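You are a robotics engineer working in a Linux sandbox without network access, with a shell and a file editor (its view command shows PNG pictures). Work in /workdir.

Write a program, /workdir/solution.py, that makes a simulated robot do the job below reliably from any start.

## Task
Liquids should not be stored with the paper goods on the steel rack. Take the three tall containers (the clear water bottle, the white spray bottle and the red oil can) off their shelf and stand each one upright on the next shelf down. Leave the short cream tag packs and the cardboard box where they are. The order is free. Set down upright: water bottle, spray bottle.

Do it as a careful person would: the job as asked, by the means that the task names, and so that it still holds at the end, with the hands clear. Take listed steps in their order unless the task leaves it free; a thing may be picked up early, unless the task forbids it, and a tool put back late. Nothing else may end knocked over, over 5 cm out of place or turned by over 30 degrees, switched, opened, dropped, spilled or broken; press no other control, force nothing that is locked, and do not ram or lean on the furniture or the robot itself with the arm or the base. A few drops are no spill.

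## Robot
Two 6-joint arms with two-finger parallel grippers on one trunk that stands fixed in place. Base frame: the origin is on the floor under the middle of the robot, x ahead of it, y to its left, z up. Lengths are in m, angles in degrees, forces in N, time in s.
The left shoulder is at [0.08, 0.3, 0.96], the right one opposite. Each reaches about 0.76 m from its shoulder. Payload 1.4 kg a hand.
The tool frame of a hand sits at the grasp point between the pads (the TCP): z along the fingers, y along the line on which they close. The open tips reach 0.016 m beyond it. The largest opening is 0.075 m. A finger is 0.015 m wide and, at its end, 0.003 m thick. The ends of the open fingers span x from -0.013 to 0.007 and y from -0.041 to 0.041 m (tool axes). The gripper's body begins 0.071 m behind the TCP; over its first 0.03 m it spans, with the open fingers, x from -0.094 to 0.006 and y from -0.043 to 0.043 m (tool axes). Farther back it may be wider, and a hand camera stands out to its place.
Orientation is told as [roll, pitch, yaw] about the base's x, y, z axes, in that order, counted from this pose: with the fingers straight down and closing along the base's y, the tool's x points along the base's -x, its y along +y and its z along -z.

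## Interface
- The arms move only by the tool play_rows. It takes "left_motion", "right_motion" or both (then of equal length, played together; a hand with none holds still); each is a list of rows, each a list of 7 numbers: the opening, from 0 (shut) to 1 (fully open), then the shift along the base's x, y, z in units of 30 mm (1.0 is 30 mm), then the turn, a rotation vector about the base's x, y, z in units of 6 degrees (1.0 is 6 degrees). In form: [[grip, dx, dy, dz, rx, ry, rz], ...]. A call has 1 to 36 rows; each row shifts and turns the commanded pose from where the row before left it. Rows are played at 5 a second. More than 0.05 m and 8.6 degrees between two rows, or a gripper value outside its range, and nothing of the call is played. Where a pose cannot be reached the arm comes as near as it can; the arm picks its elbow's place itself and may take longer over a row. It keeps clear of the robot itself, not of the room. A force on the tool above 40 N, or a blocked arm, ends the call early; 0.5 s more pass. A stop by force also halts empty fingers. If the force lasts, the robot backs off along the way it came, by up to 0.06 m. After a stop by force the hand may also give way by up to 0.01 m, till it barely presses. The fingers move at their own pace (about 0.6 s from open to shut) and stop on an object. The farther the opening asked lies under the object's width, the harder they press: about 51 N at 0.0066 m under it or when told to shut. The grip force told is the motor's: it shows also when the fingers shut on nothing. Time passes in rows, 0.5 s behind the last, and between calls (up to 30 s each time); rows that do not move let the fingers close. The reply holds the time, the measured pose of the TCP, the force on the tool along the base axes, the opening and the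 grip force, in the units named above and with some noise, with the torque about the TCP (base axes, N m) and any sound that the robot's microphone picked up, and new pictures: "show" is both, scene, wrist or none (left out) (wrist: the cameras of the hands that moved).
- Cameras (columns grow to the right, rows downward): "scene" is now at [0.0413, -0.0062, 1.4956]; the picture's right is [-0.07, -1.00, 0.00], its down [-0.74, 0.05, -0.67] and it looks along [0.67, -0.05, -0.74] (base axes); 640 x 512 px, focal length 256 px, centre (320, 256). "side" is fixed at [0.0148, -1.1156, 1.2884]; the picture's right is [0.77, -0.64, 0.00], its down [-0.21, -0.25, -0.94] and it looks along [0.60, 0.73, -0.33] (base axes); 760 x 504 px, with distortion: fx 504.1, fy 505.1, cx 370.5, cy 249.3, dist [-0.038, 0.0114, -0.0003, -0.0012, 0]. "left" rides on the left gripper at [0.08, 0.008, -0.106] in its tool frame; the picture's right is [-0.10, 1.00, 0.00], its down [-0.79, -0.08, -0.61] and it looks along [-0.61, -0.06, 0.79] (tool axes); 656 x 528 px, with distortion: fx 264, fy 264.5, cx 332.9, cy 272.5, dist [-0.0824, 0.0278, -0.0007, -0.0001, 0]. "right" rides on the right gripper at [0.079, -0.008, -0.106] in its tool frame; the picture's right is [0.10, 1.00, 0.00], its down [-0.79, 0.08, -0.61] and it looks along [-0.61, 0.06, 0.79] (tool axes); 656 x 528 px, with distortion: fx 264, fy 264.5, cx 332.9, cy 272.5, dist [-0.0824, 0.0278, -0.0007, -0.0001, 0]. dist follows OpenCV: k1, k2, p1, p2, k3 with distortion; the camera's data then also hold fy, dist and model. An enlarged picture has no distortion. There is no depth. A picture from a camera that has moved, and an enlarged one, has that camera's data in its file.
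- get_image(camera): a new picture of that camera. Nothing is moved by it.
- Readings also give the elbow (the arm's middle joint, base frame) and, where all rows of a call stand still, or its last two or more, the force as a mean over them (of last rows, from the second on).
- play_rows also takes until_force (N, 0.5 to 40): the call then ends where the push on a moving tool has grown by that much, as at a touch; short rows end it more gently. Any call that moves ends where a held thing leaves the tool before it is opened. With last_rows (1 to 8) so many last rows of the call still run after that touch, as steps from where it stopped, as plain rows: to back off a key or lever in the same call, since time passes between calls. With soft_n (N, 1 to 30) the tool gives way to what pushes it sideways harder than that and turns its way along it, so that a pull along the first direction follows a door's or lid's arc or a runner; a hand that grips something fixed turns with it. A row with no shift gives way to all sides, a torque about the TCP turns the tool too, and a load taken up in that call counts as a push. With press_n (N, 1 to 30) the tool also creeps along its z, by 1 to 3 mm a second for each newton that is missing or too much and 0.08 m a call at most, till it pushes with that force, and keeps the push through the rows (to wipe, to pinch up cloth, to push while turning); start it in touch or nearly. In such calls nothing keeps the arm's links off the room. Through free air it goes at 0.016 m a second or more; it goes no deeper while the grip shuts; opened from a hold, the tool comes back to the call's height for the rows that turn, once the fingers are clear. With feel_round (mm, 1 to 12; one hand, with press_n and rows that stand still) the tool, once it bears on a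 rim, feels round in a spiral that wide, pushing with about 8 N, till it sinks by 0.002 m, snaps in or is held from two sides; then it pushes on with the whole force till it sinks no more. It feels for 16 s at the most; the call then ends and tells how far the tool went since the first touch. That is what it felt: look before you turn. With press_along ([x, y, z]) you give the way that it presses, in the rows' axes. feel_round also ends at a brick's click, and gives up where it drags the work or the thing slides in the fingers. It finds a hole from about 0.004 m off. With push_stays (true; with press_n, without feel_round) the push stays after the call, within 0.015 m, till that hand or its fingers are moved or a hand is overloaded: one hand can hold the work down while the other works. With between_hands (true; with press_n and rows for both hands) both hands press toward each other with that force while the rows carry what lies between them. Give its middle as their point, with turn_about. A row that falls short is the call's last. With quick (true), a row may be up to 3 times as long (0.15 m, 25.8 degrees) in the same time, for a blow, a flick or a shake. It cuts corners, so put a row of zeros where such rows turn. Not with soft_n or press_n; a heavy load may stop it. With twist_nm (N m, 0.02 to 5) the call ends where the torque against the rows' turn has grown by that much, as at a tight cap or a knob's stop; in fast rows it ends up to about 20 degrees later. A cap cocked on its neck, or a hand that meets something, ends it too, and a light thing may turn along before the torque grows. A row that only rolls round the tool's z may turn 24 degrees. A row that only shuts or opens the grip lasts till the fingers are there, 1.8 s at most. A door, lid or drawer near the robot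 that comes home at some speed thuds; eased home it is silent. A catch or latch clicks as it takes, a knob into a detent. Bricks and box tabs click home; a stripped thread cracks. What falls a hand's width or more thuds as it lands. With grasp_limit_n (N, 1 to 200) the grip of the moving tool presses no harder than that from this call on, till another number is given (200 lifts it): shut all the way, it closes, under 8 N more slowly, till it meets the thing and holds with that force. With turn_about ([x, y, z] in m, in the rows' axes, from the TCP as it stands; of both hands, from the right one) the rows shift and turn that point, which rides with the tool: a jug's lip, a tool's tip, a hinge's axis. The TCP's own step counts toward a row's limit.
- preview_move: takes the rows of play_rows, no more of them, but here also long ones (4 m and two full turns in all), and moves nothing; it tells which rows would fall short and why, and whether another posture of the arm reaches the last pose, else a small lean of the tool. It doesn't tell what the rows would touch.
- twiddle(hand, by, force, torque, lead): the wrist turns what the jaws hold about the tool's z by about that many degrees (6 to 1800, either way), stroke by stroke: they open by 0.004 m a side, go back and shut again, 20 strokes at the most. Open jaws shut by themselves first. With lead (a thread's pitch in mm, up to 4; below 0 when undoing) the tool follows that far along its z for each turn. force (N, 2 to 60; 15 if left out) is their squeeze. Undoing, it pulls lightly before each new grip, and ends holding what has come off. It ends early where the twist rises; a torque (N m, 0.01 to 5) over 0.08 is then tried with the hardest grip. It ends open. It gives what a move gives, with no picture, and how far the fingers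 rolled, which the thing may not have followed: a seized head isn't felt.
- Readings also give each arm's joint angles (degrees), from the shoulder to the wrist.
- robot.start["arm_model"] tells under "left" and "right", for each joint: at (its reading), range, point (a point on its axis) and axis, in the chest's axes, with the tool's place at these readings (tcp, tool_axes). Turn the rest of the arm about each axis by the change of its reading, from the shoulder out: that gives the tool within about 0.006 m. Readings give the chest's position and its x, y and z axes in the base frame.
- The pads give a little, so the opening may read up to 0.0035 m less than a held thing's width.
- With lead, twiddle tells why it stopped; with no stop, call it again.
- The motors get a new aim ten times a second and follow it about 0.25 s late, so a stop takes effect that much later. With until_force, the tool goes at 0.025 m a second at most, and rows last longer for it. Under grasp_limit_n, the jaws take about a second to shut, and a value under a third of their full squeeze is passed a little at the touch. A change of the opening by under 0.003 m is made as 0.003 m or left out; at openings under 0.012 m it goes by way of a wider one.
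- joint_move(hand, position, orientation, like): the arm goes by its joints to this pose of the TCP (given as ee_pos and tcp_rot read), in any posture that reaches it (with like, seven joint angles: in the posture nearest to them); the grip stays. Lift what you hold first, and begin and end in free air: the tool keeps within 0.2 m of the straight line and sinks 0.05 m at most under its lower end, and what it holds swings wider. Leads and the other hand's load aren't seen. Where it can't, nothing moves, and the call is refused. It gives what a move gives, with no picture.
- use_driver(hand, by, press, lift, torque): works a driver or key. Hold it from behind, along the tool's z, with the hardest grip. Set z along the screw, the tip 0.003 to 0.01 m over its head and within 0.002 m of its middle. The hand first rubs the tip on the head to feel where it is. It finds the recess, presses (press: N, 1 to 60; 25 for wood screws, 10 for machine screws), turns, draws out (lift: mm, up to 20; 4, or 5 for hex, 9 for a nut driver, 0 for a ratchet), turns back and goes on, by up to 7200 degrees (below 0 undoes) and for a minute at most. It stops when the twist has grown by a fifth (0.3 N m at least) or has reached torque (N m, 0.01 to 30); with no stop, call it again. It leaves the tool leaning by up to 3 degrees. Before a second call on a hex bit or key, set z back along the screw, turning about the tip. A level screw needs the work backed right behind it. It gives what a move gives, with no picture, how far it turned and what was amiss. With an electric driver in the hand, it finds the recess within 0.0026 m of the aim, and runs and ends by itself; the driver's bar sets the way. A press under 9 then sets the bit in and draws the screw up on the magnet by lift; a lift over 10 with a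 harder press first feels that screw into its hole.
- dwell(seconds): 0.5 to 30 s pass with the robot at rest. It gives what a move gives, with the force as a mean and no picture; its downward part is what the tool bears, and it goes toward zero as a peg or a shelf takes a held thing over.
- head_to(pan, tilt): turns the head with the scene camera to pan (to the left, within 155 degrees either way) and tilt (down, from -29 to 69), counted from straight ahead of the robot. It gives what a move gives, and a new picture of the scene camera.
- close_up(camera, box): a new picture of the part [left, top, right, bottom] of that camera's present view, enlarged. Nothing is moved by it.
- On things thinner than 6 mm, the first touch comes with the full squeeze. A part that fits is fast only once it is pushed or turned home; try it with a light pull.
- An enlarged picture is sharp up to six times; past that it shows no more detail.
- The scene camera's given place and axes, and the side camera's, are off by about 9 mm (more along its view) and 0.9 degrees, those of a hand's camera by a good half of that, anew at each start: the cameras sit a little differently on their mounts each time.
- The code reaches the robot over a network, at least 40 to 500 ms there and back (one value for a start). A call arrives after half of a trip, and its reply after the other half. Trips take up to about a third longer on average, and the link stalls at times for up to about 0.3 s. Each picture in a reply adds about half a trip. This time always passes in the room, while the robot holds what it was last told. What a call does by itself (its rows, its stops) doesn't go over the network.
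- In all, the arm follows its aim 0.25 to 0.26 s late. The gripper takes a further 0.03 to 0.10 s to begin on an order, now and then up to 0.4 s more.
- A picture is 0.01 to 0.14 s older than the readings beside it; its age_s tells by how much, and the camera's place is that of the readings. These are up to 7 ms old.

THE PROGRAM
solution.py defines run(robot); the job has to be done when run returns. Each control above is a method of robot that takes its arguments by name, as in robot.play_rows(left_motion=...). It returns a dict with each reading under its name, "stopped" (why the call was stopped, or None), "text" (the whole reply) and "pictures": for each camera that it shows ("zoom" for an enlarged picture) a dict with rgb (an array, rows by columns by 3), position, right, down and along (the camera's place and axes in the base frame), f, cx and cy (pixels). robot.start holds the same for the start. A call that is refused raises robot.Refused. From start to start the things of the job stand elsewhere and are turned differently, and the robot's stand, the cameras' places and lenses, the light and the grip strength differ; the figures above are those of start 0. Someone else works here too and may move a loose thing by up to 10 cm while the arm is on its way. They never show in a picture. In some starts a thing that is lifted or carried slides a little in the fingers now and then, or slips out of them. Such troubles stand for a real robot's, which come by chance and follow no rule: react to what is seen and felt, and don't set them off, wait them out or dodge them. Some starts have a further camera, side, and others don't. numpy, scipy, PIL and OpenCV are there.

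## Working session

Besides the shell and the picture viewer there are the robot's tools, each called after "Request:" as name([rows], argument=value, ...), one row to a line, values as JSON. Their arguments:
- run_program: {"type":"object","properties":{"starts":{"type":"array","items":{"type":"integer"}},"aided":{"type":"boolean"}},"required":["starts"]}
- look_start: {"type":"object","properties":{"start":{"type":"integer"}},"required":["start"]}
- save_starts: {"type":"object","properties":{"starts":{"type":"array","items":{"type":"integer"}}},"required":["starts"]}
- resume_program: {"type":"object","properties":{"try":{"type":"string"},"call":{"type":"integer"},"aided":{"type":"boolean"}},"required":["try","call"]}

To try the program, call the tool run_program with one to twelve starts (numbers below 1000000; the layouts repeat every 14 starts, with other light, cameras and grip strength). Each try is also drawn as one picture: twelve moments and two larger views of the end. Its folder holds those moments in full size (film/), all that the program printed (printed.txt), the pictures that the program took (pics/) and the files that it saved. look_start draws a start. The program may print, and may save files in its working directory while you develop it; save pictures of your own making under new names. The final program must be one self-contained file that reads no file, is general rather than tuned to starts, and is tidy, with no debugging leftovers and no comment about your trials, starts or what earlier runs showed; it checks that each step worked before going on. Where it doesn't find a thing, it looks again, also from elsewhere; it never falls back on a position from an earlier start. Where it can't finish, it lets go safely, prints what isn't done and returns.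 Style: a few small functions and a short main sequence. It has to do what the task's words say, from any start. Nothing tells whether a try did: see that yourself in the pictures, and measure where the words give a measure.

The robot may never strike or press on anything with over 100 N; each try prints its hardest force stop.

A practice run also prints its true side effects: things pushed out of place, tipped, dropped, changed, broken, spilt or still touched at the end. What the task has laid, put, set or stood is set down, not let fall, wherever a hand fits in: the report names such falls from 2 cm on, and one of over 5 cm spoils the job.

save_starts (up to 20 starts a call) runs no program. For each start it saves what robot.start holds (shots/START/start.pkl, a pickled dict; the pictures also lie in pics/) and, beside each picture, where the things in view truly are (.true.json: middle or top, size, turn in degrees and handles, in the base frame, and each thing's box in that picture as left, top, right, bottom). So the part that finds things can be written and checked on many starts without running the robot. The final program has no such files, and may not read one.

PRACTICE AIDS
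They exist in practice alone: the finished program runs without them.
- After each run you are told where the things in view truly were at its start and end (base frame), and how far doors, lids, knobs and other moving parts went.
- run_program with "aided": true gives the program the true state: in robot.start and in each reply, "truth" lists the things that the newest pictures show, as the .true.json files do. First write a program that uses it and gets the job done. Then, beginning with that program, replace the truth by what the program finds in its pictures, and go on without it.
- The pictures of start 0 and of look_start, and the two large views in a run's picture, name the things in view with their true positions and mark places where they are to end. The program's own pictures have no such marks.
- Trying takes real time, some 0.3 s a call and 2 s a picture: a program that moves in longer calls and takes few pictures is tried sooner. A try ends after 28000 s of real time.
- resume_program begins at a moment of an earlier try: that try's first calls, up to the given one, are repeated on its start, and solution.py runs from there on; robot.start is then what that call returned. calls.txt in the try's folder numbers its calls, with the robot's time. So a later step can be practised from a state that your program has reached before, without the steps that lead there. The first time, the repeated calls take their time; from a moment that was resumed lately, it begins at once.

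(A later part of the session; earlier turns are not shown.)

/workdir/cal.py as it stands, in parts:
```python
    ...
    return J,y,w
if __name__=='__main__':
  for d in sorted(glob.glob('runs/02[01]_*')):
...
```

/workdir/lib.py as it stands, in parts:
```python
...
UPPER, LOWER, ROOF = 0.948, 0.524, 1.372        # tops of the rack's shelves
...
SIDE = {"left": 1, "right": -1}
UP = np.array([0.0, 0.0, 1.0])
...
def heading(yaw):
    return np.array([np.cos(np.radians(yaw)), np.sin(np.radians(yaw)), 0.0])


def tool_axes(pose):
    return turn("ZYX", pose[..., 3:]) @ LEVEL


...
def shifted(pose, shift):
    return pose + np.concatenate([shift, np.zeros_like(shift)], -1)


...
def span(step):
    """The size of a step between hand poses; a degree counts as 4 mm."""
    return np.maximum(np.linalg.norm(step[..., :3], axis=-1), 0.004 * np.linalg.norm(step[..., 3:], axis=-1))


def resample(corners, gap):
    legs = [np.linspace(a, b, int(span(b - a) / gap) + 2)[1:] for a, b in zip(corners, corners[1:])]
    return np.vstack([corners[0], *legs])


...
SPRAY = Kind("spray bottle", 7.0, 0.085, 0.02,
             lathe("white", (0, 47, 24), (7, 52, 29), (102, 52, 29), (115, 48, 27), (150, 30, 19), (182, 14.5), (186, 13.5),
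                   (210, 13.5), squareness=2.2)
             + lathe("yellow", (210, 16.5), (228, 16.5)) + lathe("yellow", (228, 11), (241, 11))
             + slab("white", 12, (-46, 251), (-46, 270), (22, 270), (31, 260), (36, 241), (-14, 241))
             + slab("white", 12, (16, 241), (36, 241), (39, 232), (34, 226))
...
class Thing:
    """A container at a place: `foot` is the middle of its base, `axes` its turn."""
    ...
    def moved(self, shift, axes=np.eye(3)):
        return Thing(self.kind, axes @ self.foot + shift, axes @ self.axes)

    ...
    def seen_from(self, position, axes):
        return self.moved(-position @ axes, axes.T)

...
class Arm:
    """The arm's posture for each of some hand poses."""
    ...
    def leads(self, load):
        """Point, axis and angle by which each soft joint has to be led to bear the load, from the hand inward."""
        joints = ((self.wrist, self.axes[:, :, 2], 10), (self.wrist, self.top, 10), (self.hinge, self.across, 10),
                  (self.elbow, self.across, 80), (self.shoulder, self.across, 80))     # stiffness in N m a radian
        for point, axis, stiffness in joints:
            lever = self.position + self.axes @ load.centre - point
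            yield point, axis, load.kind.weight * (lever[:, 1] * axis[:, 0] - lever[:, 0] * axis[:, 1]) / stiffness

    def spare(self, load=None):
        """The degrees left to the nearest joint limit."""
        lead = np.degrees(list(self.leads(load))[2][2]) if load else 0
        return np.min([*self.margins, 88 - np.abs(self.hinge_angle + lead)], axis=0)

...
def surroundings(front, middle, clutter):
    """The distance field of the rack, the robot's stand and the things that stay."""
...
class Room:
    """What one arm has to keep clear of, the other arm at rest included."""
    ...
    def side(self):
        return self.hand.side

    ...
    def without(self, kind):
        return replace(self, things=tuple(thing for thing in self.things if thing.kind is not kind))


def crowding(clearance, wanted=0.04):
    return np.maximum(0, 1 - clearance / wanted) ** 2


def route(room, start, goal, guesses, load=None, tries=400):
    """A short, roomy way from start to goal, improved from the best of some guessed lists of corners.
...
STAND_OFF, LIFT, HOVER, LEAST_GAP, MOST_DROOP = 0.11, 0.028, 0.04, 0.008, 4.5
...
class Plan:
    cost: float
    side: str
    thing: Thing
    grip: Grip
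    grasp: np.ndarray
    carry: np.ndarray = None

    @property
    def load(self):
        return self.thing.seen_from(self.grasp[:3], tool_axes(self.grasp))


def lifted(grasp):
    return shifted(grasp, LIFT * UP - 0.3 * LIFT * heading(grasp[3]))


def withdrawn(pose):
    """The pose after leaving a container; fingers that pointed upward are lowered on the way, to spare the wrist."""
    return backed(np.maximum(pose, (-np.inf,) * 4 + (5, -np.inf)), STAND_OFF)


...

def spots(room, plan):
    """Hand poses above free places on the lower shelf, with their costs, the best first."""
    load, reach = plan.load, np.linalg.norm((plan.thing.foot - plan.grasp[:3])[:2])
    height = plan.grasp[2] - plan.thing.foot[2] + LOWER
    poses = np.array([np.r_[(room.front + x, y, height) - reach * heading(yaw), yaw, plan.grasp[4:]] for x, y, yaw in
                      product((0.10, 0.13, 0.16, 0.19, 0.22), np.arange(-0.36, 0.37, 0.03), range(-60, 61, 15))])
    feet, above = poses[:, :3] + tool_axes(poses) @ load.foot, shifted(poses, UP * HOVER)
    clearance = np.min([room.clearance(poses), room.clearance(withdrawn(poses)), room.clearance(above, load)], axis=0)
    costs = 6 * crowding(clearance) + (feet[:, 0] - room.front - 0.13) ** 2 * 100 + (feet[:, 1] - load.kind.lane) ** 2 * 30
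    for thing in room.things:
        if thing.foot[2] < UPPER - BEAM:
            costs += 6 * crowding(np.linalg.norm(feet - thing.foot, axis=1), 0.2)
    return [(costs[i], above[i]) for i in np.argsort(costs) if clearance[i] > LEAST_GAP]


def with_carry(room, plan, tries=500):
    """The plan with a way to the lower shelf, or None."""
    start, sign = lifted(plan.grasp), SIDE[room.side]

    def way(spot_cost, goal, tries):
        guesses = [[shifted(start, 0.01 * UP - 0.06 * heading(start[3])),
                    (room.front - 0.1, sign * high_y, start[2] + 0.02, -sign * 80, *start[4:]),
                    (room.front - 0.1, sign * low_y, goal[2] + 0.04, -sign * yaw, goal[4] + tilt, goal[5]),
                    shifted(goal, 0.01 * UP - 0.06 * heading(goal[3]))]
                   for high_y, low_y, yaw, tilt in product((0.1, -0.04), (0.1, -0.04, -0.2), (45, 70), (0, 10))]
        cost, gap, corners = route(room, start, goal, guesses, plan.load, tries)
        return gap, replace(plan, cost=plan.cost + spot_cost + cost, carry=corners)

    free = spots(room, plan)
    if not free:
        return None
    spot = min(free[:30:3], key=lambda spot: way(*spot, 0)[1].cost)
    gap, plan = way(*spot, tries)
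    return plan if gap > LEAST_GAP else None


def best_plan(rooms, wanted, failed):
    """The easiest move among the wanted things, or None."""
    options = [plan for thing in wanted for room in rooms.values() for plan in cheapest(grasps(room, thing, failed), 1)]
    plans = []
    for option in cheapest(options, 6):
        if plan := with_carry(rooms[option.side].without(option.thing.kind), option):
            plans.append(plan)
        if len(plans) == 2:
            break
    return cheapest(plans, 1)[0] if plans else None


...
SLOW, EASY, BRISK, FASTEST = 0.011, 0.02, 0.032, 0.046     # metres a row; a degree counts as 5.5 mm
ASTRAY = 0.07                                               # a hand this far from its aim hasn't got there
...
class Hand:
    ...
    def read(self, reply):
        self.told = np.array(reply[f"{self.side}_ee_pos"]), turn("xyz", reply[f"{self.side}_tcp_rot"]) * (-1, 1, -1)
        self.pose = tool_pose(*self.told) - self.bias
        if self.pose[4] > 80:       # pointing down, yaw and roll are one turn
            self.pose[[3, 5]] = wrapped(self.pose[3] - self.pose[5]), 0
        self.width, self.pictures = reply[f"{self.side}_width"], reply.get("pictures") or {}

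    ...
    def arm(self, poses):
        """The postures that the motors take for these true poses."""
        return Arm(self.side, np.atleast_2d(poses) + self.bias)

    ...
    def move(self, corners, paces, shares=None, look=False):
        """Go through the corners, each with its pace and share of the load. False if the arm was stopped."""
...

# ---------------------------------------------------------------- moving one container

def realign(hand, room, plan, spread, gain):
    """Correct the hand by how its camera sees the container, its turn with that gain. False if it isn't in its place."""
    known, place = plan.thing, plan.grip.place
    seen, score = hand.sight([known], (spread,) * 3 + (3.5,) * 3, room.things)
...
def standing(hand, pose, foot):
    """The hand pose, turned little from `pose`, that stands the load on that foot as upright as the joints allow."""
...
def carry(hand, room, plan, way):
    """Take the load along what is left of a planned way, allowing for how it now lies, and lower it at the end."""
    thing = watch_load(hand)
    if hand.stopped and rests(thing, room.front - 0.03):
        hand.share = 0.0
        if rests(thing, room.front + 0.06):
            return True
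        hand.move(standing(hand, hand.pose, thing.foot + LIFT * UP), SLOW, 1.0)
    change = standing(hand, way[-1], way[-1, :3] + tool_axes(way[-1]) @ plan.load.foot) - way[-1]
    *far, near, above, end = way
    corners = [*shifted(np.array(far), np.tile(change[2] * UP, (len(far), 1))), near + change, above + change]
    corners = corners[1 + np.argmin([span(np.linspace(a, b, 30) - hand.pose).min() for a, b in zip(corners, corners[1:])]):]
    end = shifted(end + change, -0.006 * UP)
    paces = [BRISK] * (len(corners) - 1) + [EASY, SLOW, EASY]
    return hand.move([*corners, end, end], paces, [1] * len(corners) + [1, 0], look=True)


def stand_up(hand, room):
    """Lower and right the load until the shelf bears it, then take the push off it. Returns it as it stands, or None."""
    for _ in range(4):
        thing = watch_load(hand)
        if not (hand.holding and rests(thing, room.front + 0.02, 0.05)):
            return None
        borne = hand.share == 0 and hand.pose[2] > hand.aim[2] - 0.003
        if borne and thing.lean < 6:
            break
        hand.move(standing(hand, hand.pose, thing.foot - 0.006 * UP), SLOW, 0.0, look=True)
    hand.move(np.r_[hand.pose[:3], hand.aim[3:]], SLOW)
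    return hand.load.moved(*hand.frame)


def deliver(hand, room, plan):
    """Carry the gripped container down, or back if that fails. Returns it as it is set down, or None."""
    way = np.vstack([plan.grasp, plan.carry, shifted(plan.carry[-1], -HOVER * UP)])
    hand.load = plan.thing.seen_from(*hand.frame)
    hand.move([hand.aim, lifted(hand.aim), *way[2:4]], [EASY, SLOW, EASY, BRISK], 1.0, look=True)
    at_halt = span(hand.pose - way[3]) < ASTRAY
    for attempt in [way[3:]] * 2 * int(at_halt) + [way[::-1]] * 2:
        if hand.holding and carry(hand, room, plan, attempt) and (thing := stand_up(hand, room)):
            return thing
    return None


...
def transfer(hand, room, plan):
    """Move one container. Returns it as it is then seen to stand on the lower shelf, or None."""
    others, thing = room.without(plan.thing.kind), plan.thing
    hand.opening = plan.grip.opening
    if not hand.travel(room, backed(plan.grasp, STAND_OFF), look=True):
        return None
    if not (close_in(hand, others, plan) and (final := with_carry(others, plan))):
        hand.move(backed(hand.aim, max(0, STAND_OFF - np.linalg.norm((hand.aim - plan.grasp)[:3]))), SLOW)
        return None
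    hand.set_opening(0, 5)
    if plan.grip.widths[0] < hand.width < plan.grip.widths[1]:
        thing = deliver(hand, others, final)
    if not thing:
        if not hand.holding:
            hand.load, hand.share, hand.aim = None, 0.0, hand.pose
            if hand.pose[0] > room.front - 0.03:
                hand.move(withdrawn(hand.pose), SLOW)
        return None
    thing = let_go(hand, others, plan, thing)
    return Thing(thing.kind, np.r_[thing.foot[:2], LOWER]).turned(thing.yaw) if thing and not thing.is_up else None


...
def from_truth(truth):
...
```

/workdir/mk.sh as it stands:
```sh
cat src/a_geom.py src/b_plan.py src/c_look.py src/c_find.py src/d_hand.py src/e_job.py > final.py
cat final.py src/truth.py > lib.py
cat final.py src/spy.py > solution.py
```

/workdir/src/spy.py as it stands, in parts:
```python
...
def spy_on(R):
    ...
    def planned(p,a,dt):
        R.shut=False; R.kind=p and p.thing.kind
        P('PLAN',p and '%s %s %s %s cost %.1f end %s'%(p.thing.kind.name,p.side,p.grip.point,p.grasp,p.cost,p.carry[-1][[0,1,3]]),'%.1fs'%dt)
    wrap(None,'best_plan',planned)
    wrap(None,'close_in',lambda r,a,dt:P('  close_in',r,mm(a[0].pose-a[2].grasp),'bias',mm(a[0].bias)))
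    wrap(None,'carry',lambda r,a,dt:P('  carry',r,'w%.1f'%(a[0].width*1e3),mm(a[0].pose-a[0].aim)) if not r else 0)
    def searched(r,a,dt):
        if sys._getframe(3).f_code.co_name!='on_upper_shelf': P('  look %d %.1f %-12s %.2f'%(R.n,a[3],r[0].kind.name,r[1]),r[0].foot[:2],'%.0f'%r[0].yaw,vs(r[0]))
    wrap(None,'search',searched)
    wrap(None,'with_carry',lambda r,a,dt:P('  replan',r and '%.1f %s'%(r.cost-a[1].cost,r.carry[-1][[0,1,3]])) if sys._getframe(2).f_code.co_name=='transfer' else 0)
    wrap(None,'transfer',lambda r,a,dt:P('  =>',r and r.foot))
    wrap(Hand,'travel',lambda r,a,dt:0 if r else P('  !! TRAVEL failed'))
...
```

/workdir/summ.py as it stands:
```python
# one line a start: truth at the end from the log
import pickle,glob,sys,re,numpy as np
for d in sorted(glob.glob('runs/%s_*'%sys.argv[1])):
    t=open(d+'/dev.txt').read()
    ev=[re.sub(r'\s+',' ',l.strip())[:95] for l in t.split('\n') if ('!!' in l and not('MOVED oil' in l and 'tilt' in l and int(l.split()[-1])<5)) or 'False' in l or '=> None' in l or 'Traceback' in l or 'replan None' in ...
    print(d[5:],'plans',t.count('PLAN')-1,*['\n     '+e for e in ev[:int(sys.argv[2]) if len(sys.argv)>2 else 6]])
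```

Request:
run_program(starts=[101,102,108,111,3,112,113,114], aided=true)

```text
start 101: the program ran to its end; ended at 195 s after 51 calls; force stops 0; side effects: none; picture: runs/024_start101/film.png
truly, at the start (base frame, m): water bottle middle [0.593, 0.158, 1.054], turned 135.0 degrees; fourth rack shelf top [0.715, -0.1, 0.524], turned -90.0 degrees; spray bottle middle [0.7, 0.035, 1.083], turned -104.0 degrees; oil can middle [0.633, -0.131, 1.041], turned -11.0 degrees; small tag pack middle [0.58, 0.333, 0.966], turned -4.0 degrees; small tag pack middle [0.58, 0.248, 0.966], turned -3.0 degrees; extra large tag pack middle [0.58, -0.262, 0.966], turned 3.0 degrees; lid middle [0.593, 0.158, 1.158], turned 135.0 degrees; packing carton middle [0.677, -0.482, 1.008], turned -90.0 degrees; hand brush middle [0.59, -0.4, 0.563], turned -90.0 degrees
truly, at the end (base frame, m): water bottle middle [0.64, 0.239, 0.63], turned 103.0 degrees; fourth rack shelf top [0.715, -0.1, 0.524], turned -90.0 degrees; spray bottle middle [0.633, 0.155, 0.659], turned -105.0 degrees; oil can middle [0.631, -0.098, 0.617], turned -66.0 degrees; small tag pack middle [0.58, 0.333, 0.966], turned -4.0 degrees; small tag pack middle [0.58, 0.248, 0.966], turned -3.0 degrees; extra large tag pack middle [0.58, -0.262, 0.966], turned 3.0 degrees; packing carton middle [0.677, -0.482, 1.008], turned -90.0 degrees
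truly, parts that move: spray bottle trigger turns from 0 (shut) to 20 (open) degrees: -0 at the start, -0 to -0 on the way, -0 at the end
water bottle: stands on the lower shelf
spray bottle: stands on the lower shelf
oil can: stands on the lower shelf

start 102: the program ran to its end; ended at 177 s after 51 calls; force stops 0; side effects: none; picture: runs/024_start102/film.png
truly, at the start (base frame, m): water bottle middle [0.572, 0.178, 1.054], turned 129.0 degrees; fourth rack shelf top [0.715, -0.15, 0.524], turned -90.0 degrees; spray bottle middle [0.635, 0.018, 1.083], turned 88.0 degrees; oil can middle [0.584, -0.12, 1.041], turned -2.0 degrees; small tag pack middle [0.617, 0.265, 0.966], turned -3.0 degrees; small tag pack middle [0.617, 0.35, 0.966], turned -4.0 degrees; extra large tag pack middle [0.617, -0.245, 0.966], turned 3.0 degrees; lid middle [0.572, 0.178, 1.158], turned 129.0 degrees
truly, at the end (base frame, m): water bottle middle [0.616, 0.201, 0.63], turned 160.0 degrees; fourth rack shelf top [0.715, -0.15, 0.524], turned -90.0 degrees; spray bottle middle [0.627, -0.102, 0.659], turned 69.0 degrees; oil can middle [0.689, 0.01, 0.617], turned -15.0 degrees; small tag pack middle [0.617, 0.35, 0.966], turned -4.0 degrees; small tag pack middle [0.617, 0.265, 0.966], turned -3.0 degrees; extra large tag pack middle [0.617, -0.245, 0.966], turned 3.0 degrees; packing carton middle [0.677, -0.532, 1.008], turned -90.0 degrees; lid middle [0.616, 0.201, 0.734], turned 160.0 degrees; masking tape middle [0.576, 0.342, 1.384], turned -76.0 degrees
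truly, parts that move: spray bottle trigger turns from 0 (shut) to 20 (open) degrees: -0 at the start, -0 to -0 on the way, -0 at the end
water bottle: stands on the lower shelf
spray bottle: stands on the lower shelf
oil can: stands on the lower shelf

start 108: the program ran to its end; ended at 194 s after 56 calls; force stops 2, the hardest at 40 N; side effects: none; picture: runs/024_start108/film.png
truly, at the start (base frame, m): water bottle middle [0.686, 0.326, 1.054], turned 38.0 degrees; fourth rack shelf top [0.715, -0.1, 0.524], turned -90.0 degrees; spray bottle middle [0.622, 0.148, 1.083], turned 3.0 degrees; oil can middle [0.576, 0.021, 1.041], turned 171.0 degrees; small tag pack middle [0.58, 0.391, 0.966], turned -3.0 degrees; small tag pack middle [0.58, 0.476, 0.966], turned -4.0 degrees; extra large tag pack middle [0.58, -0.119, 0.966], turned 3.0 degrees; spray bottle trigger middle [0.585, 0.146, 1.173], turned to -0.0 degrees (shut 0.0, open 20.0); packing carton middle [0.677, -0.482, 1.008], turned -90.0 degrees; hand brush middle [0.59, -0.4, 0.563], turned -90.0 degrees
truly, at the end (base frame, m): water bottle middle [0.581, 0.188, 0.63], turned -29.0 degrees; fourth rack shelf top [0.715, -0.1, 0.524], turned -90.0 degrees; spray bottle middle [0.693, -0.02, 0.659], turned 2.0 degrees; oil can middle [0.657, -0.111, 0.617], turned -165.0 degrees; small tag pack middle [0.58, 0.391, 0.966], turned -3.0 degrees; small tag pack middle [0.58, 0.476, 0.966], turned -4.0 degrees; extra large tag pack middle [0.58, -0.119, 0.966], turned 3.0 degrees; packing carton middle [0.677, -0.482, 1.008], turned -90.0 degrees; lid middle [0.581, 0.188, 0.734], turned -29.0 degrees
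truly, parts that move: spray bottle trigger turns from 0 (shut) to 20 (open) degrees: -0 at the start, -0 to -0 on the way, -0 at the end; cardboard box left flap turns from -90 (shut) to 60 (open) degrees: 7 at the start, 7 to 7 on the way, 7 at the end; cardboard box front flap turns from -90 (shut) to 60 (open) degrees: 6 at the start, 6 to 6 on the way, 6 at the end
water bottle: stands on the lower shelf
spray bottle: stands on the lower shelf
oil can: stands on the lower shelf

start 111: the program ran to its end; ended at 230 s after 70 calls; force stops 0; side effects: none; picture: runs/024_start111/film.png
truly, at the start (base frame, m): water bottle middle [0.694, 0.124, 1.054], turned 90.0 degrees; fourth rack shelf top [0.715, -0.15, 0.524], turned -90.0 degrees; spray bottle middle [0.595, 0.061, 1.083], turned 77.0 degrees; oil can middle [0.712, -0.122, 1.041], turned -154.0 degrees; small tag pack middle [0.63, 0.265, 0.966], turned -3.0 degrees; small tag pack middle [0.63, 0.35, 0.966], turned -4.0 degrees; extra large tag pack middle [0.63, -0.245, 0.966], turned 3.0 degrees
truly, at the end (base frame, m): water bottle middle [0.684, 0.304, 0.63], turned 100.0 degrees; fourth rack shelf top [0.715, -0.15, 0.524], turned -90.0 degrees; spray bottle middle [0.639, 0.123, 0.659], turned 27.0 degrees; oil can middle [0.641, -0.134, 0.617], turned -125.0 degrees; small tag pack middle [0.63, 0.35, 0.966], turned -4.0 degrees; small tag pack middle [0.63, 0.265, 0.966], turned -3.0 degrees; extra large tag pack middle [0.63, -0.245, 0.966], turned 3.0 degrees; packing carton middle [0.677, -0.532, 1.008], turned -90.0 degrees; spray bottle trigger middle [0.606, 0.107, 0.749], turned to -0.0 degrees (shut 0.0, open 20.0); masking tape middle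 [0.576, 0.342, 1.384], turned -76.0 degrees
truly, parts that move: spray bottle trigger turns from 0 (shut) to 20 (open) degrees: -0 at the start, -0 to -0 on the way, -0 at the end; cardboard box left flap turns from -90 (shut) to 60 (open) degrees: 7 at the start, 7 to 7 on the way, 7 at the end; cardboard box front flap turns from -90 (shut) to 60 (open) degrees: 6 at the start, 6 to 6 on the way, 6 at the end
water bottle: stands on the lower shelf
spray bottle: stands on the lower shelf
oil can: stands on the lower shelf

start 3: the program ran to its end; ended at 192 s after 53 calls; force stops 0; side effects: none; picture: runs/024_start3/film.png
truly, at the start (base frame, m): water bottle middle [0.593, 0.158, 1.054], turned 135.0 degrees; fourth rack shelf top [0.715, -0.1, 0.524], turned -90.0 degrees; spray bottle middle [0.7, 0.035, 1.083], turned -104.0 degrees; oil can middle [0.633, -0.131, 1.041], turned -11.0 degrees; small tag pack middle [0.58, 0.333, 0.966], turned -4.0 degrees; small tag pack middle [0.58, 0.248, 0.966], turned -3.0 degrees; extra large tag pack middle [0.58, -0.262, 0.966], turned 3.0 degrees; lid middle [0.593, 0.158, 1.158], turned 135.0 degrees; packing carton middle [0.677, -0.482, 1.008], turned -90.0 degrees; hand brush middle [0.59, -0.4, 0.563], turned -90.0 degrees
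truly, at the end (base frame, m): water bottle middle [0.619, 0.187, 0.63], turned 167.0 degrees; fourth rack shelf top [0.715, -0.1, 0.524], turned -90.0 degrees; spray bottle middle [0.63, 0.024, 0.659], turned -133.0 degrees; oil can middle [0.689, -0.139, 0.617], turned -15.0 degrees; small tag pack middle [0.58, 0.333, 0.966], turned -4.0 degrees; small tag pack middle [0.58, 0.248, 0.966], turned -3.0 degrees; extra large tag pack middle [0.58, -0.262, 0.966], turned 3.0 degrees; packing carton middle [0.677, -0.482, 1.008], turned -90.0 degrees; masking tape middle [0.576, 0.392, 1.384], turned -76.0 degrees
truly, parts that move: spray bottle trigger turns from 0 (shut) to 20 (open) degrees: -0 at the start, -0 to -0 on the way, -0 at the end; cardboard box left flap turns from -90 (shut) to 60 (open) degrees: 7 at the start, 7 to 7 on the way, 7 at the end
water bottle: stands on the lower shelf
spray bottle: stands on the lower shelf
oil can: stands on the lower shelf

start 112: the program ran to its end; ended at 184 s after 52 calls; force stops 0; side effects: none; picture: runs/024_start112/film.png
truly, at the start (base frame, m): water bottle middle [0.72, 0.18, 1.054], turned 107.0 degrees; fourth rack shelf top [0.715, -0.15, 0.524], turned -90.0 degrees; spray bottle middle [0.652, 0.025, 1.083], turned 9.0 degrees; oil can middle [0.626, -0.12, 1.041], turned 0.0 degrees; small tag pack middle [0.626, 0.265, 0.966], turned -3.0 degrees; small tag pack middle [0.626, 0.35, 0.966], turned -4.0 degrees; extra large tag pack middle [0.626, -0.245, 0.966], turned 3.0 degrees
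truly, at the end (base frame, m): water bottle middle [0.647, 0.215, 0.63], turned 64.0 degrees; fourth rack shelf top [0.715, -0.15, 0.524], turned -90.0 degrees; spray bottle middle [0.591, -0.153, 0.659], turned -62.0 degrees; oil can middle [0.648, 0.009, 0.617], turned -54.0 degrees; small tag pack middle [0.626, 0.35, 0.966], turned -4.0 degrees; small tag pack middle [0.626, 0.265, 0.966], turned -3.0 degrees; extra large tag pack middle [0.626, -0.245, 0.966], turned 3.0 degrees; packing carton middle [0.677, -0.532, 1.008], turned -90.0 degrees; spray bottle trigger middle [0.574, -0.121, 0.749], turned to -0.0 degrees (shut 0.0, open 20.0); masking tape middle [0.576, 0.342, 1.384], turned -76.0 degrees
truly, parts that move: spray bottle trigger turns from 0 (shut) to 20 (open) degrees: -0 at the start, -0 to -0 on the way, -0 at the end
water bottle: stands on the lower shelf
spray bottle: stands on the lower shelf
oil can: stands on the lower shelf

start 113: the program ran to its end; ended at 124 s after 36 calls; force stops 0; side effects: none; picture: runs/024_start113/film.png
truly, at the start (base frame, m): water bottle middle [0.567, 0.147, 1.054], turned 124.0 degrees; fourth rack shelf top [0.715, -0.15, 0.524], turned -90.0 degrees; spray bottle middle [0.709, 0.107, 1.083], turned 29.0 degrees; oil can middle [0.592, -0.082, 1.041], turned -77.0 degrees; small tag pack middle [0.697, 0.265, 0.966], turned -3.0 degrees; extra large tag pack middle [0.697, -0.245, 0.966], turned 3.0 degrees; small tag pack middle [0.697, 0.35, 0.966], turned -4.0 degrees; lid middle [0.567, 0.147, 1.158], turned 124.0 degrees
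truly, at the end (base frame, m): water bottle middle [0.618, 0.195, 0.63], turned 120.0 degrees; fourth rack shelf top [0.715, -0.15, 0.524], turned -90.0 degrees; spray bottle middle [0.709, 0.107, 1.083], turned 29.0 degrees; oil can middle [0.616, -0.169, 0.617], turned -54.0 degrees; small tag pack middle [0.697, 0.265, 0.966], turned -3.0 degrees; small tag pack middle [0.697, 0.35, 0.966], turned -4.0 degrees; extra large tag pack middle [0.697, -0.245, 0.966], turned 3.0 degrees; packing carton middle [0.677, -0.532, 1.008], turned -90.0 degrees; masking tape middle [0.576, 0.342, 1.384], turned -76.0 degrees
truly, parts that move: spray bottle trigger turns from 0 (shut) to 20 (open) degrees: -0 at the start, -0 to -0 on the way, -0 at the end
water bottle: stands on the lower shelf
spray bottle: NOT DONE, is not seen standing on the lower shelf
oil can: stands on the lower shelf

start 114: the program ran to its end; ended at 189 s after 53 calls; force stops 0; side effects: none; picture: runs/024_start114/film.png
truly, at the start (base frame, m): water bottle middle [0.632, 0.206, 1.054], turned -140.0 degrees; fourth rack shelf top [0.715, -0.15, 0.524], turned -90.0 degrees; spray bottle middle [0.589, 0.057, 1.083], turned -128.0 degrees; oil can middle [0.657, -0.07, 1.041], turned -178.0 degrees; small tag pack middle [0.58, 0.317, 0.966], turned -3.0 degrees; small tag pack middle [0.58, 0.402, 0.966], turned -4.0 degrees; extra large tag pack middle [0.58, -0.193, 0.966], turned 3.0 degrees; lid middle [0.632, 0.206, 1.158], turned -140.0 degrees
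truly, at the end (base frame, m): water bottle middle [0.616, 0.177, 0.63], turned -110.0 degrees; fourth rack shelf top [0.715, -0.15, 0.524], turned -90.0 degrees; spray bottle middle [0.629, 0.001, 0.659], turned -162.0 degrees; oil can middle [0.658, -0.182, 0.617], turned -180.0 degrees; small tag pack middle [0.58, 0.317, 0.966], turned -3.0 degrees; small tag pack middle [0.58, 0.402, 0.966], turned -4.0 degrees; extra large tag pack middle [0.58, -0.193, 0.966], turned 3.0 degrees; packing carton middle [0.677, -0.532, 1.008], turned -90.0 degrees; masking tape middle [0.576, 0.342, 1.384], turned -76.0 degrees
truly, parts that move: spray bottle trigger turns from 0 (shut) to 20 (open) degrees: -0 at the start, -0 to -0 on the way, -0 at the end; cardboard box left flap turns from -90 (shut) to 60 (open) degrees: 7 at the start, 7 to 7 on the way, 7 at the end; cardboard box front flap turns from -90 (shut) to 60 (open) degrees: 6 at the start, 6 to 6 on the way, 6 at the end
water bottle: stands on the lower shelf
spray bottle: stands on the lower shelf
oil can: stands on the lower shelf
```

```bash
cd /workdir && python3 summ.py 024 10; grep -h "look\|replan" runs/024_start{101,113}/dev.txt; grep -h "PLAN\|zoom" runs/024_start113/dev.txt; grep -v "zoom\|rack\|realign\|look" runs/024_start108/dev.txt | sed -n 12,40p | cut -c1-150
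```

```text
024_start101 plans 3 
     !! 41 stopped in row 24 (right hand): the arm was blocked; the commanded pose is
024_start102 plans 3
024_start108 plans 3 
     !! 44 stopped in row 4 (left hand): the force on the tool passed its limit at 40 
     !! 46 stopped in row 3 (left hand): the force on the tool passed its limit at 40
024_start111 plans 5 
     replan None 
     => None 
     close_in False [ -1 2 -14 0 2 1] bias [ 20 0 -19 0 8 3] 
     => None
024_start112 plans 3
024_start113 plans 2 
     !! 26 MOVED oil can [0.592, -0.082, 1.041] [0.598, -0.097, 1.041] -77.0 -76.0 tilt 9
024_start114 plans 3
024_start3 plans 3
  look 5 0.9 water bottle 0.58 [0.603 0.16 ] -0 T [ 10   2   0] y0 t0
  look 5 0.9 spray bottle 0.66 [0.704 0.033] -103 T [  5   2   0] y1 t0
  look 5 0.9 oil can      0.57 [ 0.667 -0.136] -11 T [ 10  -1  -0] y0 t0
  replan 1.0 [  0.657   0.24  -30.   ]
  look 21 0.9 spray bottle 0.68 [0.703 0.033] -103 T [  4   2   0] y1 t0
  look 21 0.9 oil can      0.56 [ 0.668 -0.137] -11 T [ 10  -1  -0] y0 t0
  replan 1.4 [  0.618  -0.052 -60.   ]
  look 36 0.9 spray bottle 0.66 [0.704 0.033] -103 T [  5   2   0] y1 t0
  replan 8.3 [ 0.627  0.15  30.   ]
  look 50 0.9 water bottle 0.08 [ 0.557 -0.457] -3 T [-83 -696 424] y0 t0
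  look 50 0.9 spray bottle 0.14 [ 0.518 -0.247] 84 T [-114 -398 424] y-171 t0
  look 50 0.9 oil can      0.12 [ 0.497 -0.525] -175 T [-144 -405 424] y-109 t0
  look 52 0.5 water bottle 0.63 [0.65  0.243] -15 T [ 10   4   0] y0 t0
  look 52 0.5 spray bottle 0.62 [0.645 0.151] -106 T [ 13  -0  -0] y-1 t0
  look 52 0.5 oil can      0.64 [ 0.649 -0.127] -42 T [  8  -6  -0] y24 t0
  look 5 0.9 water bottle 0.70 [0.574 0.153] -3 T [  7   6   0] y0 t0
  look 5 0.9 spray bottle 0.65 [0.714 0.114] 31 T [  2   5  -0] y2 t0
  look 5 0.9 oil can      0.68 [ 0.604 -0.105] -76 T [  6   2  -0] y1 t0
  replan 1.0 [ 0.625  0.21  15.   ]
  look 21 0.9 spray bottle 0.65 [0.714 0.114] 31 T [  2   5  -0] y2 t0
  look 21 0.9 oil can      0.68 [ 0.604 -0.105] -76 T [  6   2  -0] y1 t0
  replan 1.2 [  0.587  -0.111 -30.   ]
  look 36 0.9 spray bottle 0.65 [0.714 0.114] 31 T [  2   5  -0] y2 t0
  zoom water bottle 0.73 [0.574 0.153] -1 T [  7   6   0] y0 t0
  zoom oil can      0.82 [ 0.604 -0.105] -75 T [  6   2  -0] y2 t0
  zoom spray bottle 0.67 [0.713 0.114] 30 T [  1   5   0] y1 t0
PLAN water bottle left (0, 0.102) [ 0.574  0.153  1.05  -1.175 18.     0.   ] cost 1.0 end [  0.625   0.15  -45.   ] 4.6s
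  zoom oil can      0.82 [ 0.604 -0.105] -75 T [  6   2  -0] y2 t0
  zoom spray bottle 0.66 [0.713 0.114] 30 T [  1   5   0] y1 t0
PLAN oil can left (-0.078, 0.183) [  0.584  -0.029   1.131 -53.008   2.     90.   ] cost 1.9 end [  0.616  -0.112 -60.   ] 4.9s
  zoom spray bottle 0.66 [0.713 0.114] 29 T [  1   5   0] y0 t0
PLAN None 2.7s
  replan 1.0 [ 0.622 -0.121 15.   ]
   28 carry    sc 0.69 d [ -3   3  -1  -1  -1   0] lean 1 err [  5   2  -4   0   1   0] w38.0 T [  1  -0   5] y1 t1
   29 stand_up sc 0.78 d [ -2  -0   1   1  -1   1] lean 3 err [  8   2   6   0  -1  -0] w38.0 T [  4   1   2] y1 t0
   32 let_go   sc 0.75 d [  1  -0  -1  -0  -0  -0] lean 2 err [  4   0   1   0   0  -0] w75.0 T [  5  -1   2] y2 t0
   33 let_go   sc 0.72 d [  1   3   2   0  -1  -0] lean 3 err [ -5  -2 -15   0   1   0] w75.0 T [  6   3   4] y2 t0
   34 let_go   sc 0.79 d [  8   1   0  -0   2   1] lean 1 err [  2   0   1  -0   0  -0] w75.0 T [  9   5   4] y3 t0
  => [ 0.642 -0.113  0.524]
PLAN spray bottle left (-0.004, 0.188) [ 0.622  0.143  1.136  1.566 -6.     0.   ] cost 3.9 end [ 0.652 -0.001 15.   ] 5.5s
  close_in True [ -1  -2   1   0  -0  -0] bias [-19   3  15   2  -3  -2]
  replan 6.7 [ 0.681 -0.03   0.   ]
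   42 carry    sc 0.60 d [ -1  -1  -1   1   0  -0] lean 2 err [  5   2  -6   1   1  -1] w30.0 T [  9  -8  -5] y-1 t8
   43 stand_up sc 0.69 d [  4  -1  -7  -0  -6  -0] lean 7 err [  5  -6  16  -0  -2  -2] w29.4 T [ 20 -17   1] y-2 t8
   !! 44 stopped in row 4 (left hand): the force on the tool passed its limit at 40 
   44 stand_up sc 0.72 d [ -7   2  -3  -1  -4   2] lean 6 err [  0   0   0   0   0   0] w29.4 T [ 26 -19  11] y-0 t3
   45 stand_up sc 0.73 d [ -1   0  -0  -0   1   0] lean 5 err [ -3   2  -6  -0   1   0] w29.2 T [ 17 -16  -2] y-0 t3
   !! 46 stopped in row 3 (left hand): the force on the tool passed its limit at 40 
   46 stand_up sc 0.74 d [  3   0   0   0   2   0] lean 3 err [  0   0   0   0   0   0] w29.2 T [  3  -7 -20] y-0 t3
   49 let_go   sc 0.70 d [  7   5   1  -2   4  -1] lean 1 err [  5  -0  18   1  -2  -1] w54.2 T [  3 -19  -6] y-2 t0
   50 let_go   sc 0.74 d [-21  15 -26   3   3   1] lean 5 err [ -2  -1  -9  -1   1   0] w54.2 T [-28   7 -31] y-1 t0
   51 let_go   sc 0.84 d [ 10 -13  32  -3  -3  -0] lean 1 err [ -1   2  -5  -0   0   1] w54.2 T [ -9 -15   0] y-2 t0
  => [ 0.688 -0.035  0.524]
PLAN None 0.0s
```

```bash
cd /workdir && cat > t9.py <<'E'
from lib import *
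np.set_printoptions(linewidth=200,precision=0,suppress=True)
for pitch in (-6,0):
  for rel in (0,30,45):
    out=[]
    for r in np.arange(.48,.72,.02):
        p=np.array([.06+r,.3,LOWER+.188+.04,rel,pitch,0.]); 
        load=Thing(SPRAY,p[:3]-.188*UP).seen_from(p[:3],tool_axes(p))
        a=Arm('left',p[None]); e=Arm('left',shifted(p,-.046*UP)[None])
        out.append('%3.0f/%-3.0f'%(88-abs(a.hinge_angle[0]+np.degrees(list(a.leads(load))[2][2][0])),e.margins[2][0]))
    print(pitch,'%2d'%rel,*out)
print('      ',*['%-7.2f'%r for r in np.arange(.48,.72,.02)])
E
python3 t9.py; grep -h "close_in\|replan\|PLAN" runs/024_start{101,108,111,112,113}/dev.txt | cut -c1-130 | grep -A2 spray
```

```text
-6  0 -41/98  -36/91  -32/83  -27/76  -23/68  -18/60  -14/52   -9/44   -4/36    0/27    6/18   12/10 
-6 30 -33/85  -29/78  -25/70  -20/63  -16/55  -11/47   -7/39   -2/30    3/22    8/13   15/5    23/-4 
-6 45 -28/69  -24/62  -19/54  -15/47  -10/39   -5/31   -0/23    5/14   11/6    19/-3   34/-11  35/-20
0  0 -32/106 -27/98  -23/91  -19/83  -14/75  -10/66   -5/58   -1/49    4/41    8/32   13/23   19/14 
0 30 -23/93  -18/86  -14/78  -10/70   -6/62   -2/53    3/45    7/36   12/28   17/19   23/10   30/1  
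0 45 -13/80   -9/72   -5/64   -1/56    3/47    8/39   12/30   17/22   23/13   29/4    38/-5   49/-14
       0.48    0.50    0.52    0.54    0.56    0.58    0.60    0.62    0.64    0.66    0.68    0.70   
PLAN spray bottle right (0, 0.188) [  0.704   0.033   1.136  29.959 -10.      0.   ] cost 5.4 end [ 0.597  0.15  30.   ] 5.9s
  close_in True [ -2  -1   3   0  -0  -0] bias [-28  -1  26   1  -4   2]
  replan 8.3 [ 0.627  0.15  30.   ]
--
PLAN spray bottle left (-0.004, 0.188) [ 0.622  0.143  1.136  1.566 -6.     0.   ] cost 3.9 end [ 0.652 -0.001 15.   ] 5.5s
  close_in True [ -1  -2   1   0  -0  -0] bias [-19   3  15   2  -3  -2]
  replan 6.7 [ 0.681 -0.03   0.   ]
--
PLAN spray bottle right (0, 0.188) [  0.588   0.068   1.136 -12.288  -6.      0.   ] cost 2.0 end [0.615 0.06  0.   ] 5.9s
  close_in True [  2  -0  -2  -0   0  -0] bias [ 12  -8  -5  -4   2  -3]
  replan None
PLAN spray bottle right (-0.004, 0.188) [ 0.588  0.064  1.136 80.592 -6.     0.   ] cost 2.2 end [0.611 0.06  0.   ] 5.9s
  close_in True [ -3  -2   2  -0  -0  -0] bias [ 14  -4  -8  -3   1  -2]
  replan 1.6 [ 0.612  0.118 30.   ]
--
PLAN spray bottle left (-0.004, 0.188) [ 0.643  0.023  1.136  9.181 -6.     0.   ] cost 2.0 end [ 0.642 -0.001 15.   ] 6.2s
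  close_in True [ -2  -1   2  -0  -0   0] bias [ -2   0   5   0   0  -5]
  replan 2.2 [  0.584  -0.147 -60.   ]
```

```bash
cd /workdir && python3 - <<'E'
s=open('src/b_plan.py').read()
old=s[s.index("def spots(room, plan):"):s.index("def best_plan(")]
new='''def spots(room, plan):
    """Free places on the lower shelf, the best first: the cost, the hand's pose above it and its pose at the end.

    The hand may come in tilted forward, which spares the loaded wrist, and right the container as the shelf takes it.
    """
    load = plan.load
    x, y, yaw, tilt = np.array(list(product((0.10, 0.13, 0.16, 0.19, 0.22), np.arange(-0.36, 0.37, 0.03), range(-60, 61, 15), (0, 6)))).T
    feet = np.c_[room.front + x, y, 0 * x + LOWER]
    ends, above = (np.c_[feet + rise * UP, yaw, 0 * x + plan.grasp[4] + lean, 0 * x + plan.grasp[5]] for rise, lean in ((0, 0), (HOVER, tilt)))
    ends, above = (shifted(poses, -tool_axes(poses) @ load.foot) for poses in (ends, above))
    clearance = np.min([room.clearance(ends), room.clearance(withdrawn(ends)), room.clearance(above, load)], axis=0)
    costs = 6 * crowding(clearance) + 100 * (x - 0.13) ** 2 + 30 * (y - load.kind.lane) ** 2 + 0.08 * tilt
    for thing in room.things:
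        if not thing.is_up:
            costs += 6 * crowding(np.linalg.norm(feet - thing.foot, axis=1), 0.2)
    return [(costs[i], above[i], ends[i]) for i in np.argsort(costs) if clearance[i] > LEAST_GAP]


def with_carry(room, plan):
    """The plan with a way to the lower shelf, or None. The way's first and last legs take up and give up the weight."""
    start, sign = lifted(plan.grasp), SIDE[room.side]

    def way(spot_cost, above, end, tries):
        guesses = [[shifted(start, 0.01 * UP - 0.06 * heading(start[3])),
                    (room.front - 0.1, sign * high_y, start[2] + 0.02, -sign * 80, *start[4:]),
                    (room.front - 0.1, sign * low_y, above[2] + 0.04, -sign * yaw, above[4] + tilt, above[5]),
                    shifted(above, 0.01 * UP - 0.06 * heading(above[3]))]
                   for high_y, low_y, yaw, tilt in product((0.1, -0.04), (0.1, -0.04, -0.2), (45, 70), (0, 10))]
        cost, gap, corners = route(room, start, above, guesses, plan.load, tries)
        corners = np.vstack([plan.grasp, plan.grasp, corners, shifted(above, -HOVER * UP), end])
        return gap, replace(plan, cost=plan.cost + spot_cost + cost, way=corners)

    for spot in sorted(spots(room, plan)[:45:4], key=lambda spot: way(*spot, 0)[1].cost)[:2]:
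        gap, found = way(*spot, 600)
        if gap > LEAST_GAP:
            return found
    return None


'''
s=s.replace(old,new).replace("    carry: np.ndarray = None","    way: np.ndarray = None")
open('src/b_plan.py','w').write(s)

s=open('src/e_job.py').read()
old=s[s.index("    change = standing(hand, way[-1]"):s.index("def stand_up(")]
new='''    change = standing(hand, way[-1], way[-1, :3] + tool_axes(way[-1]) @ plan.load.foot) - way[-1]
    way = np.vstack([way[:-4] + change * (0, 0, 1, 0, 0, 0), way[-4:] + change])
    way[-2:, 2] -= PRESS
    leg = np.argmin([span(np.linspace(a, b, 30) - hand.pose).min() for a, b in zip(way[:-3], way[1:])])
    paces = [BRISK] * (len(way) - 3) + [EASY, SLOW, EASY]
    return hand.move(way[leg + 1:], paces[leg + 1:], [1] * (len(way) - leg - 2) + [0], look=True)


'''
s=s.replace(old,new)
s=s.replace('''    way = np.vstack([plan.grasp, plan.carry, shifted(plan.carry[-1], -HOVER * UP)])
    hand.load = plan.thing.seen_from(*hand.frame)
    hand.move([hand.aim, lifted(hand.aim), *way[2:4]], [EASY, SLOW, EASY, BRISK], 1.0, look=True)
    at_halt = span(hand.pose - way[3]) < ASTRAY
    for attempt in [way[3:]] * 2 * int(at_halt) + [way[::-1]] * 2:
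        if hand.holding and carry(hand, room, plan, attempt) and (thing := stand_up(hand, room)):''','''    hand.load = plan.thing.seen_from(*hand.frame)
    hand.move(plan.way[1:5], [EASY, SLOW, EASY, BRISK], 1.0, look=True)
    at_halt = span(hand.pose - plan.way[4]) < ASTRAY
    for way in [plan.way[4:]] * 2 * int(at_halt) + [plan.way[-3::-1]] * 2:
        if hand.holding and carry(hand, room, plan, way) and (thing := stand_up(hand, room)):''')
s=s.replace("thing.foot - 0.006 * UP","thing.foot - PRESS * UP")
s=s.replace("(final := with_carry(others, plan))","(final := with_carry(others, replace(plan, grasp=hand.pose)))")
s=s.replace('''# ---------------------------------------------------------------- moving one container
''','''# ---------------------------------------------------------------- moving one container

PRESS = 0.006       # how far a container is aimed below the shelf that is to bear it

''')
open('src/e_job.py','w').write(s)
s=open('src/spy.py').read()
s=s.replace("p.carry[-1][[0,1,3]]","p.way[-3][[0,1,3,4]]").replace("r.carry[-1][[0,1,3]]","r.way[-3][[0,1,3,4]]")
s=s.replace("sys._getframe(3).f_code.co_name!='on_upper_shelf'","a[3]==LOWER or a[4]")
open('src/spy.py','w').write(s)
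E
sh mk.sh; cat src/truth.py; cat > t2.py <<'E'
# offline planner over layouts and reading errors:  t2.py SEED STARTS..
from lib import *
import json,time,sys
np.set_printoptions(linewidth=250,precision=3,suppress=True)
class Dummy(Hand):
    def __init__(s,side,bias): s.side,s.bias=side,bias
def biases(rng):
    t=rng.normal()
    return np.array([.012*t,0,-.022*t,0,3.5*t,0])+rng.normal(size=6)*(.010,.006,.007,2.5,1,2.5)
def job(front,mid,things,cl,B,show):
    F=surroundings(front,mid,cl); worst=0
    for _ in range(3):
        t0=time.time()
        rooms={s:Room(Dummy(s,B[s]),front,F,tuple(things)) for s in SIDE}
        p=best_plan(rooms,[t for t in things if t.is_up],[])
        if p is None: return 'NONE '+str([(t.kind.name,t.foot[:2],round(t.yaw)) for t in things if t.is_up])+str({s:(B[s]*[1e3,1e3,1e3,1,1,1]).round() for s in B})
        room=rooms[p.side]; o=room.without(p.thing.kind); held=p.load
        P=resample(p.way[2:-2],.008); cc=o.clearance(P,held); end=p.way[-1]
        things=list(o.things)+[held.moved(end[:3],tool_axes(end))]
        show.append('%s%s%d %.1f g%.0f s%.0f t%.0f'%(p.thing.kind.name[0].upper(),p.side[0],p.thing.kind.grips.index(p.grip),p.cost,1000*cc.min(),room.hand.arm(P).spare(held).min(),p.way[-3][4]-end[4]))
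    return ''
if __name__=='__main__':
  seed=int(sys.argv[1])
  for st in map(int,sys.argv[2:]):
    front,mid,things,cl=from_truth(json.load(open(f'shots/{st}/pics/000_scene.true.json'))['things'])
    rng=np.random.default_rng(seed*100+st); B={s:biases(rng)*(seed>0) for s in SIDE}; show=[]; t0=time.time()
    r=job(front,mid,things,cl,B,show)
    print('%2d'%st,'pitch %2.0f %2.0f'%(B['left'][4],B['right'][4]),' | '.join('%-22s'%x for x in show),r,'%.0fs'%(time.time()-t0),flush=True)
E
export OMP_NUM_THREADS=1; (python3 t2.py 0 0 1 2 3 4 5 6 7 8 9 10 11 12 13 > o1.txt &  python3 t2.py 1 0 1 2 3 4 5 6 7 8 9 10 11 12 13 > o2.txt; wait); cat o1.txt o2.txt
```

```text
def from_truth(truth):
    things=[];clutter=[]
    T={t['name']:t for t in truth}
    mid=T['fourth rack shelf']['top'][1]
    for k,off in ((WATER,0),(SPRAY,.004),(OIL,.025)):
        t=T[k.name]
        things.append(Thing(k,np.r_[t['centre'][:2],UPPER]+off*heading(t['yaw']),turn('z',t['yaw'])))
    bx=[(t['centre'],t['size'],t['yaw']) for t in truth if 'tag' in t['name']]
    bx+=[((.677,mid-.382,1.008),(.33,.25,.12),-90),((.59,mid-.3,.563),(.284,.036,.078),-90),((.77,mid-.3,.55),(.35,.22,.06),-90)]
    for c,s,y in bx:
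        g=np.stack(np.meshgrid(*[np.linspace(-a/2,a/2,int(a/.005)+2) for a in s]),-1).reshape(-1,3)
        clutter.append(g@turn('z',y).T+c)
    return .495,mid,things,np.vstack(clutter)
 0 pitch  0  0 Wl0 1.2 g28 s11 t0     | Or1 1.3 g28 s10 t0     | Sr1 2.9 g28 s9 t6       22s
 1 pitch  0  0 Wl0 1.0 g28 s11 t0     | Ol1 2.3 g28 s10 t0     | Sl2 6.8 g28 s9 t6       17s
 2 pitch  0  0 Wl0 1.1 g28 s11 t0     | Sr0 2.4 g28 s9 t6      | Or0 1.2 g28 s13 t0      19s
 3 pitch  0 -0 Wl0 1.1 g28 s11 t0     | Ol1 2.1 g26 s10 t0     | Sr0 3.5 g28 s11 t6      22s
 4 pitch -0  0 Wl0 1.0 g28 s12 t0     | Sl0 2.5 g28 s10 t6     | Or1 2.6 g28 s10 t0      18s
 5 pitch -0 -0 Or0 1.1 g28 s15 t0     | Sr0 2.5 g28 s9 t6      | Wl0 1.0 g28 s18 t0      20s
 6 pitch  0  0 Sl0 2.2 g28 s9 t6      | Wl0 1.1 g28 s12 t0     | Or1 3.9 g28 s10 t0      19s
 7 pitch -0  0 Wl0 1.1 g28 s11 t0     | Sl0 2.3 g28 s10 t6     | Or1 1.6 g28 s10 t0      20s
 8 pitch -0  0 Wl0 1.1 g28 s11 t0     | Or1 1.2 g28 s10 t0     | Sr0 3.5 g28 s10 t6      20s
 9 pitch -0  0 Wl0 1.1 g28 s11 t0     | Or0 1.3 g28 s22 t0     | Sr1 3.9 g28 s9 t6       21s
10 pitch -0  0 Wl0 1.1 g28 s22 t0     | Or0 1.0 g28 s10 t0     | Sl1 3.2 g28 s9 t6       19s
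11 pitch -0  0 Or1 1.5 g28 s10 t0     | Sr1 2.6 g28 s9 t6      | Wl1 4.1 g28 s7 t6       18s
12 pitch -0 -0 Wl0 0.9 g28 s11 t0     | Or0 1.1 g28 s13 t0     | Sl1 3.0 g28 s10 t6      20s
13 pitch  0 -0 Sl0 2.3 g28 s9 t6      | Wl0 1.1 g28 s10 t0     | Or0 1.7 g28 s14 t0      17s
 0 pitch -3  3 Or1 1.1 g28 s11 t0     | Wl0 1.1 g28 s10 t0     | Sr1 3.0 g28 s9 t6       22s
 1 pitch -2  2 Wl0 0.9 g28 s14 t0     | Or1 1.5 g28 s10 t0     | Sl1 5.8 g25 s7 t6       16s
 2 pitch  3  4 Wl0 0.9 g28 s13 t0     | Sr0 2.0 g28 s9 t6      | Or0 0.9 g28 s13 t0      18s
 3 pitch  2 -3 Wl0 0.9 g28 s12 t0     | Sl0 2.8 g28 s9 t6      | Ol1 2.6 g28 s10 t0      19s
 4 pitch  2 -1 Wl0 0.8 g28 s12 t0     | Sl0 2.4 g28 s9 t6      | Or1 2.1 g28 s10 t0      19s
 5 pitch  1  4 Or0 1.0 g28 s18 t0     | Sl0 2.0 g28 s9 t0      | Wl0 1.1 g28 s14 t0      17s
 6 pitch  2 -0 Sl0 2.0 g28 s10 t6     | Wl0 0.9 g28 s19 t0     | Or1 2.3 g28 s10 t0      20s
 7 pitch  2  5 Wl0 0.8 g28 s13 t0     | Ol1 1.6 g28 s10 t0     | Sl0 3.8 g23 s9 t6       20s
 8 pitch 11 -1 Wl0 0.8 g28 s23 t0     | Ol1 1.4 g28 s12 t0     | Sr0 3.0 g28 s9 t6       20s
 9 pitch  3 -0 Wl0 0.9 g28 s11 t0     | Or0 1.1 g28 s22 t0     | Sl0 3.8 g28 s10 t6      20s
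10 pitch  1  5 Wl0 1.0 g28 s10 t0     | Or0 1.0 g28 s13 t0     | Sl1 3.8 g23 s9 t6       16s
11 pitch  1  2 Or1 1.2 g28 s10 t0     | Sr1 2.4 g28 s9 t6      | Wl1 2.4 g28 s9 t0       18s
12 pitch -2  0 Wl0 0.9 g28 s15 t0     | Or0 1.1 g28 s14 t0     | Sr1 2.6 g28 s10 t6      19s
13 pitch  8  2 Sl0 1.4 g28 s10 t0     | Or0 1.7 g28 s13 t0     | Wl1 1.7 g28 s10 t0      17s
```

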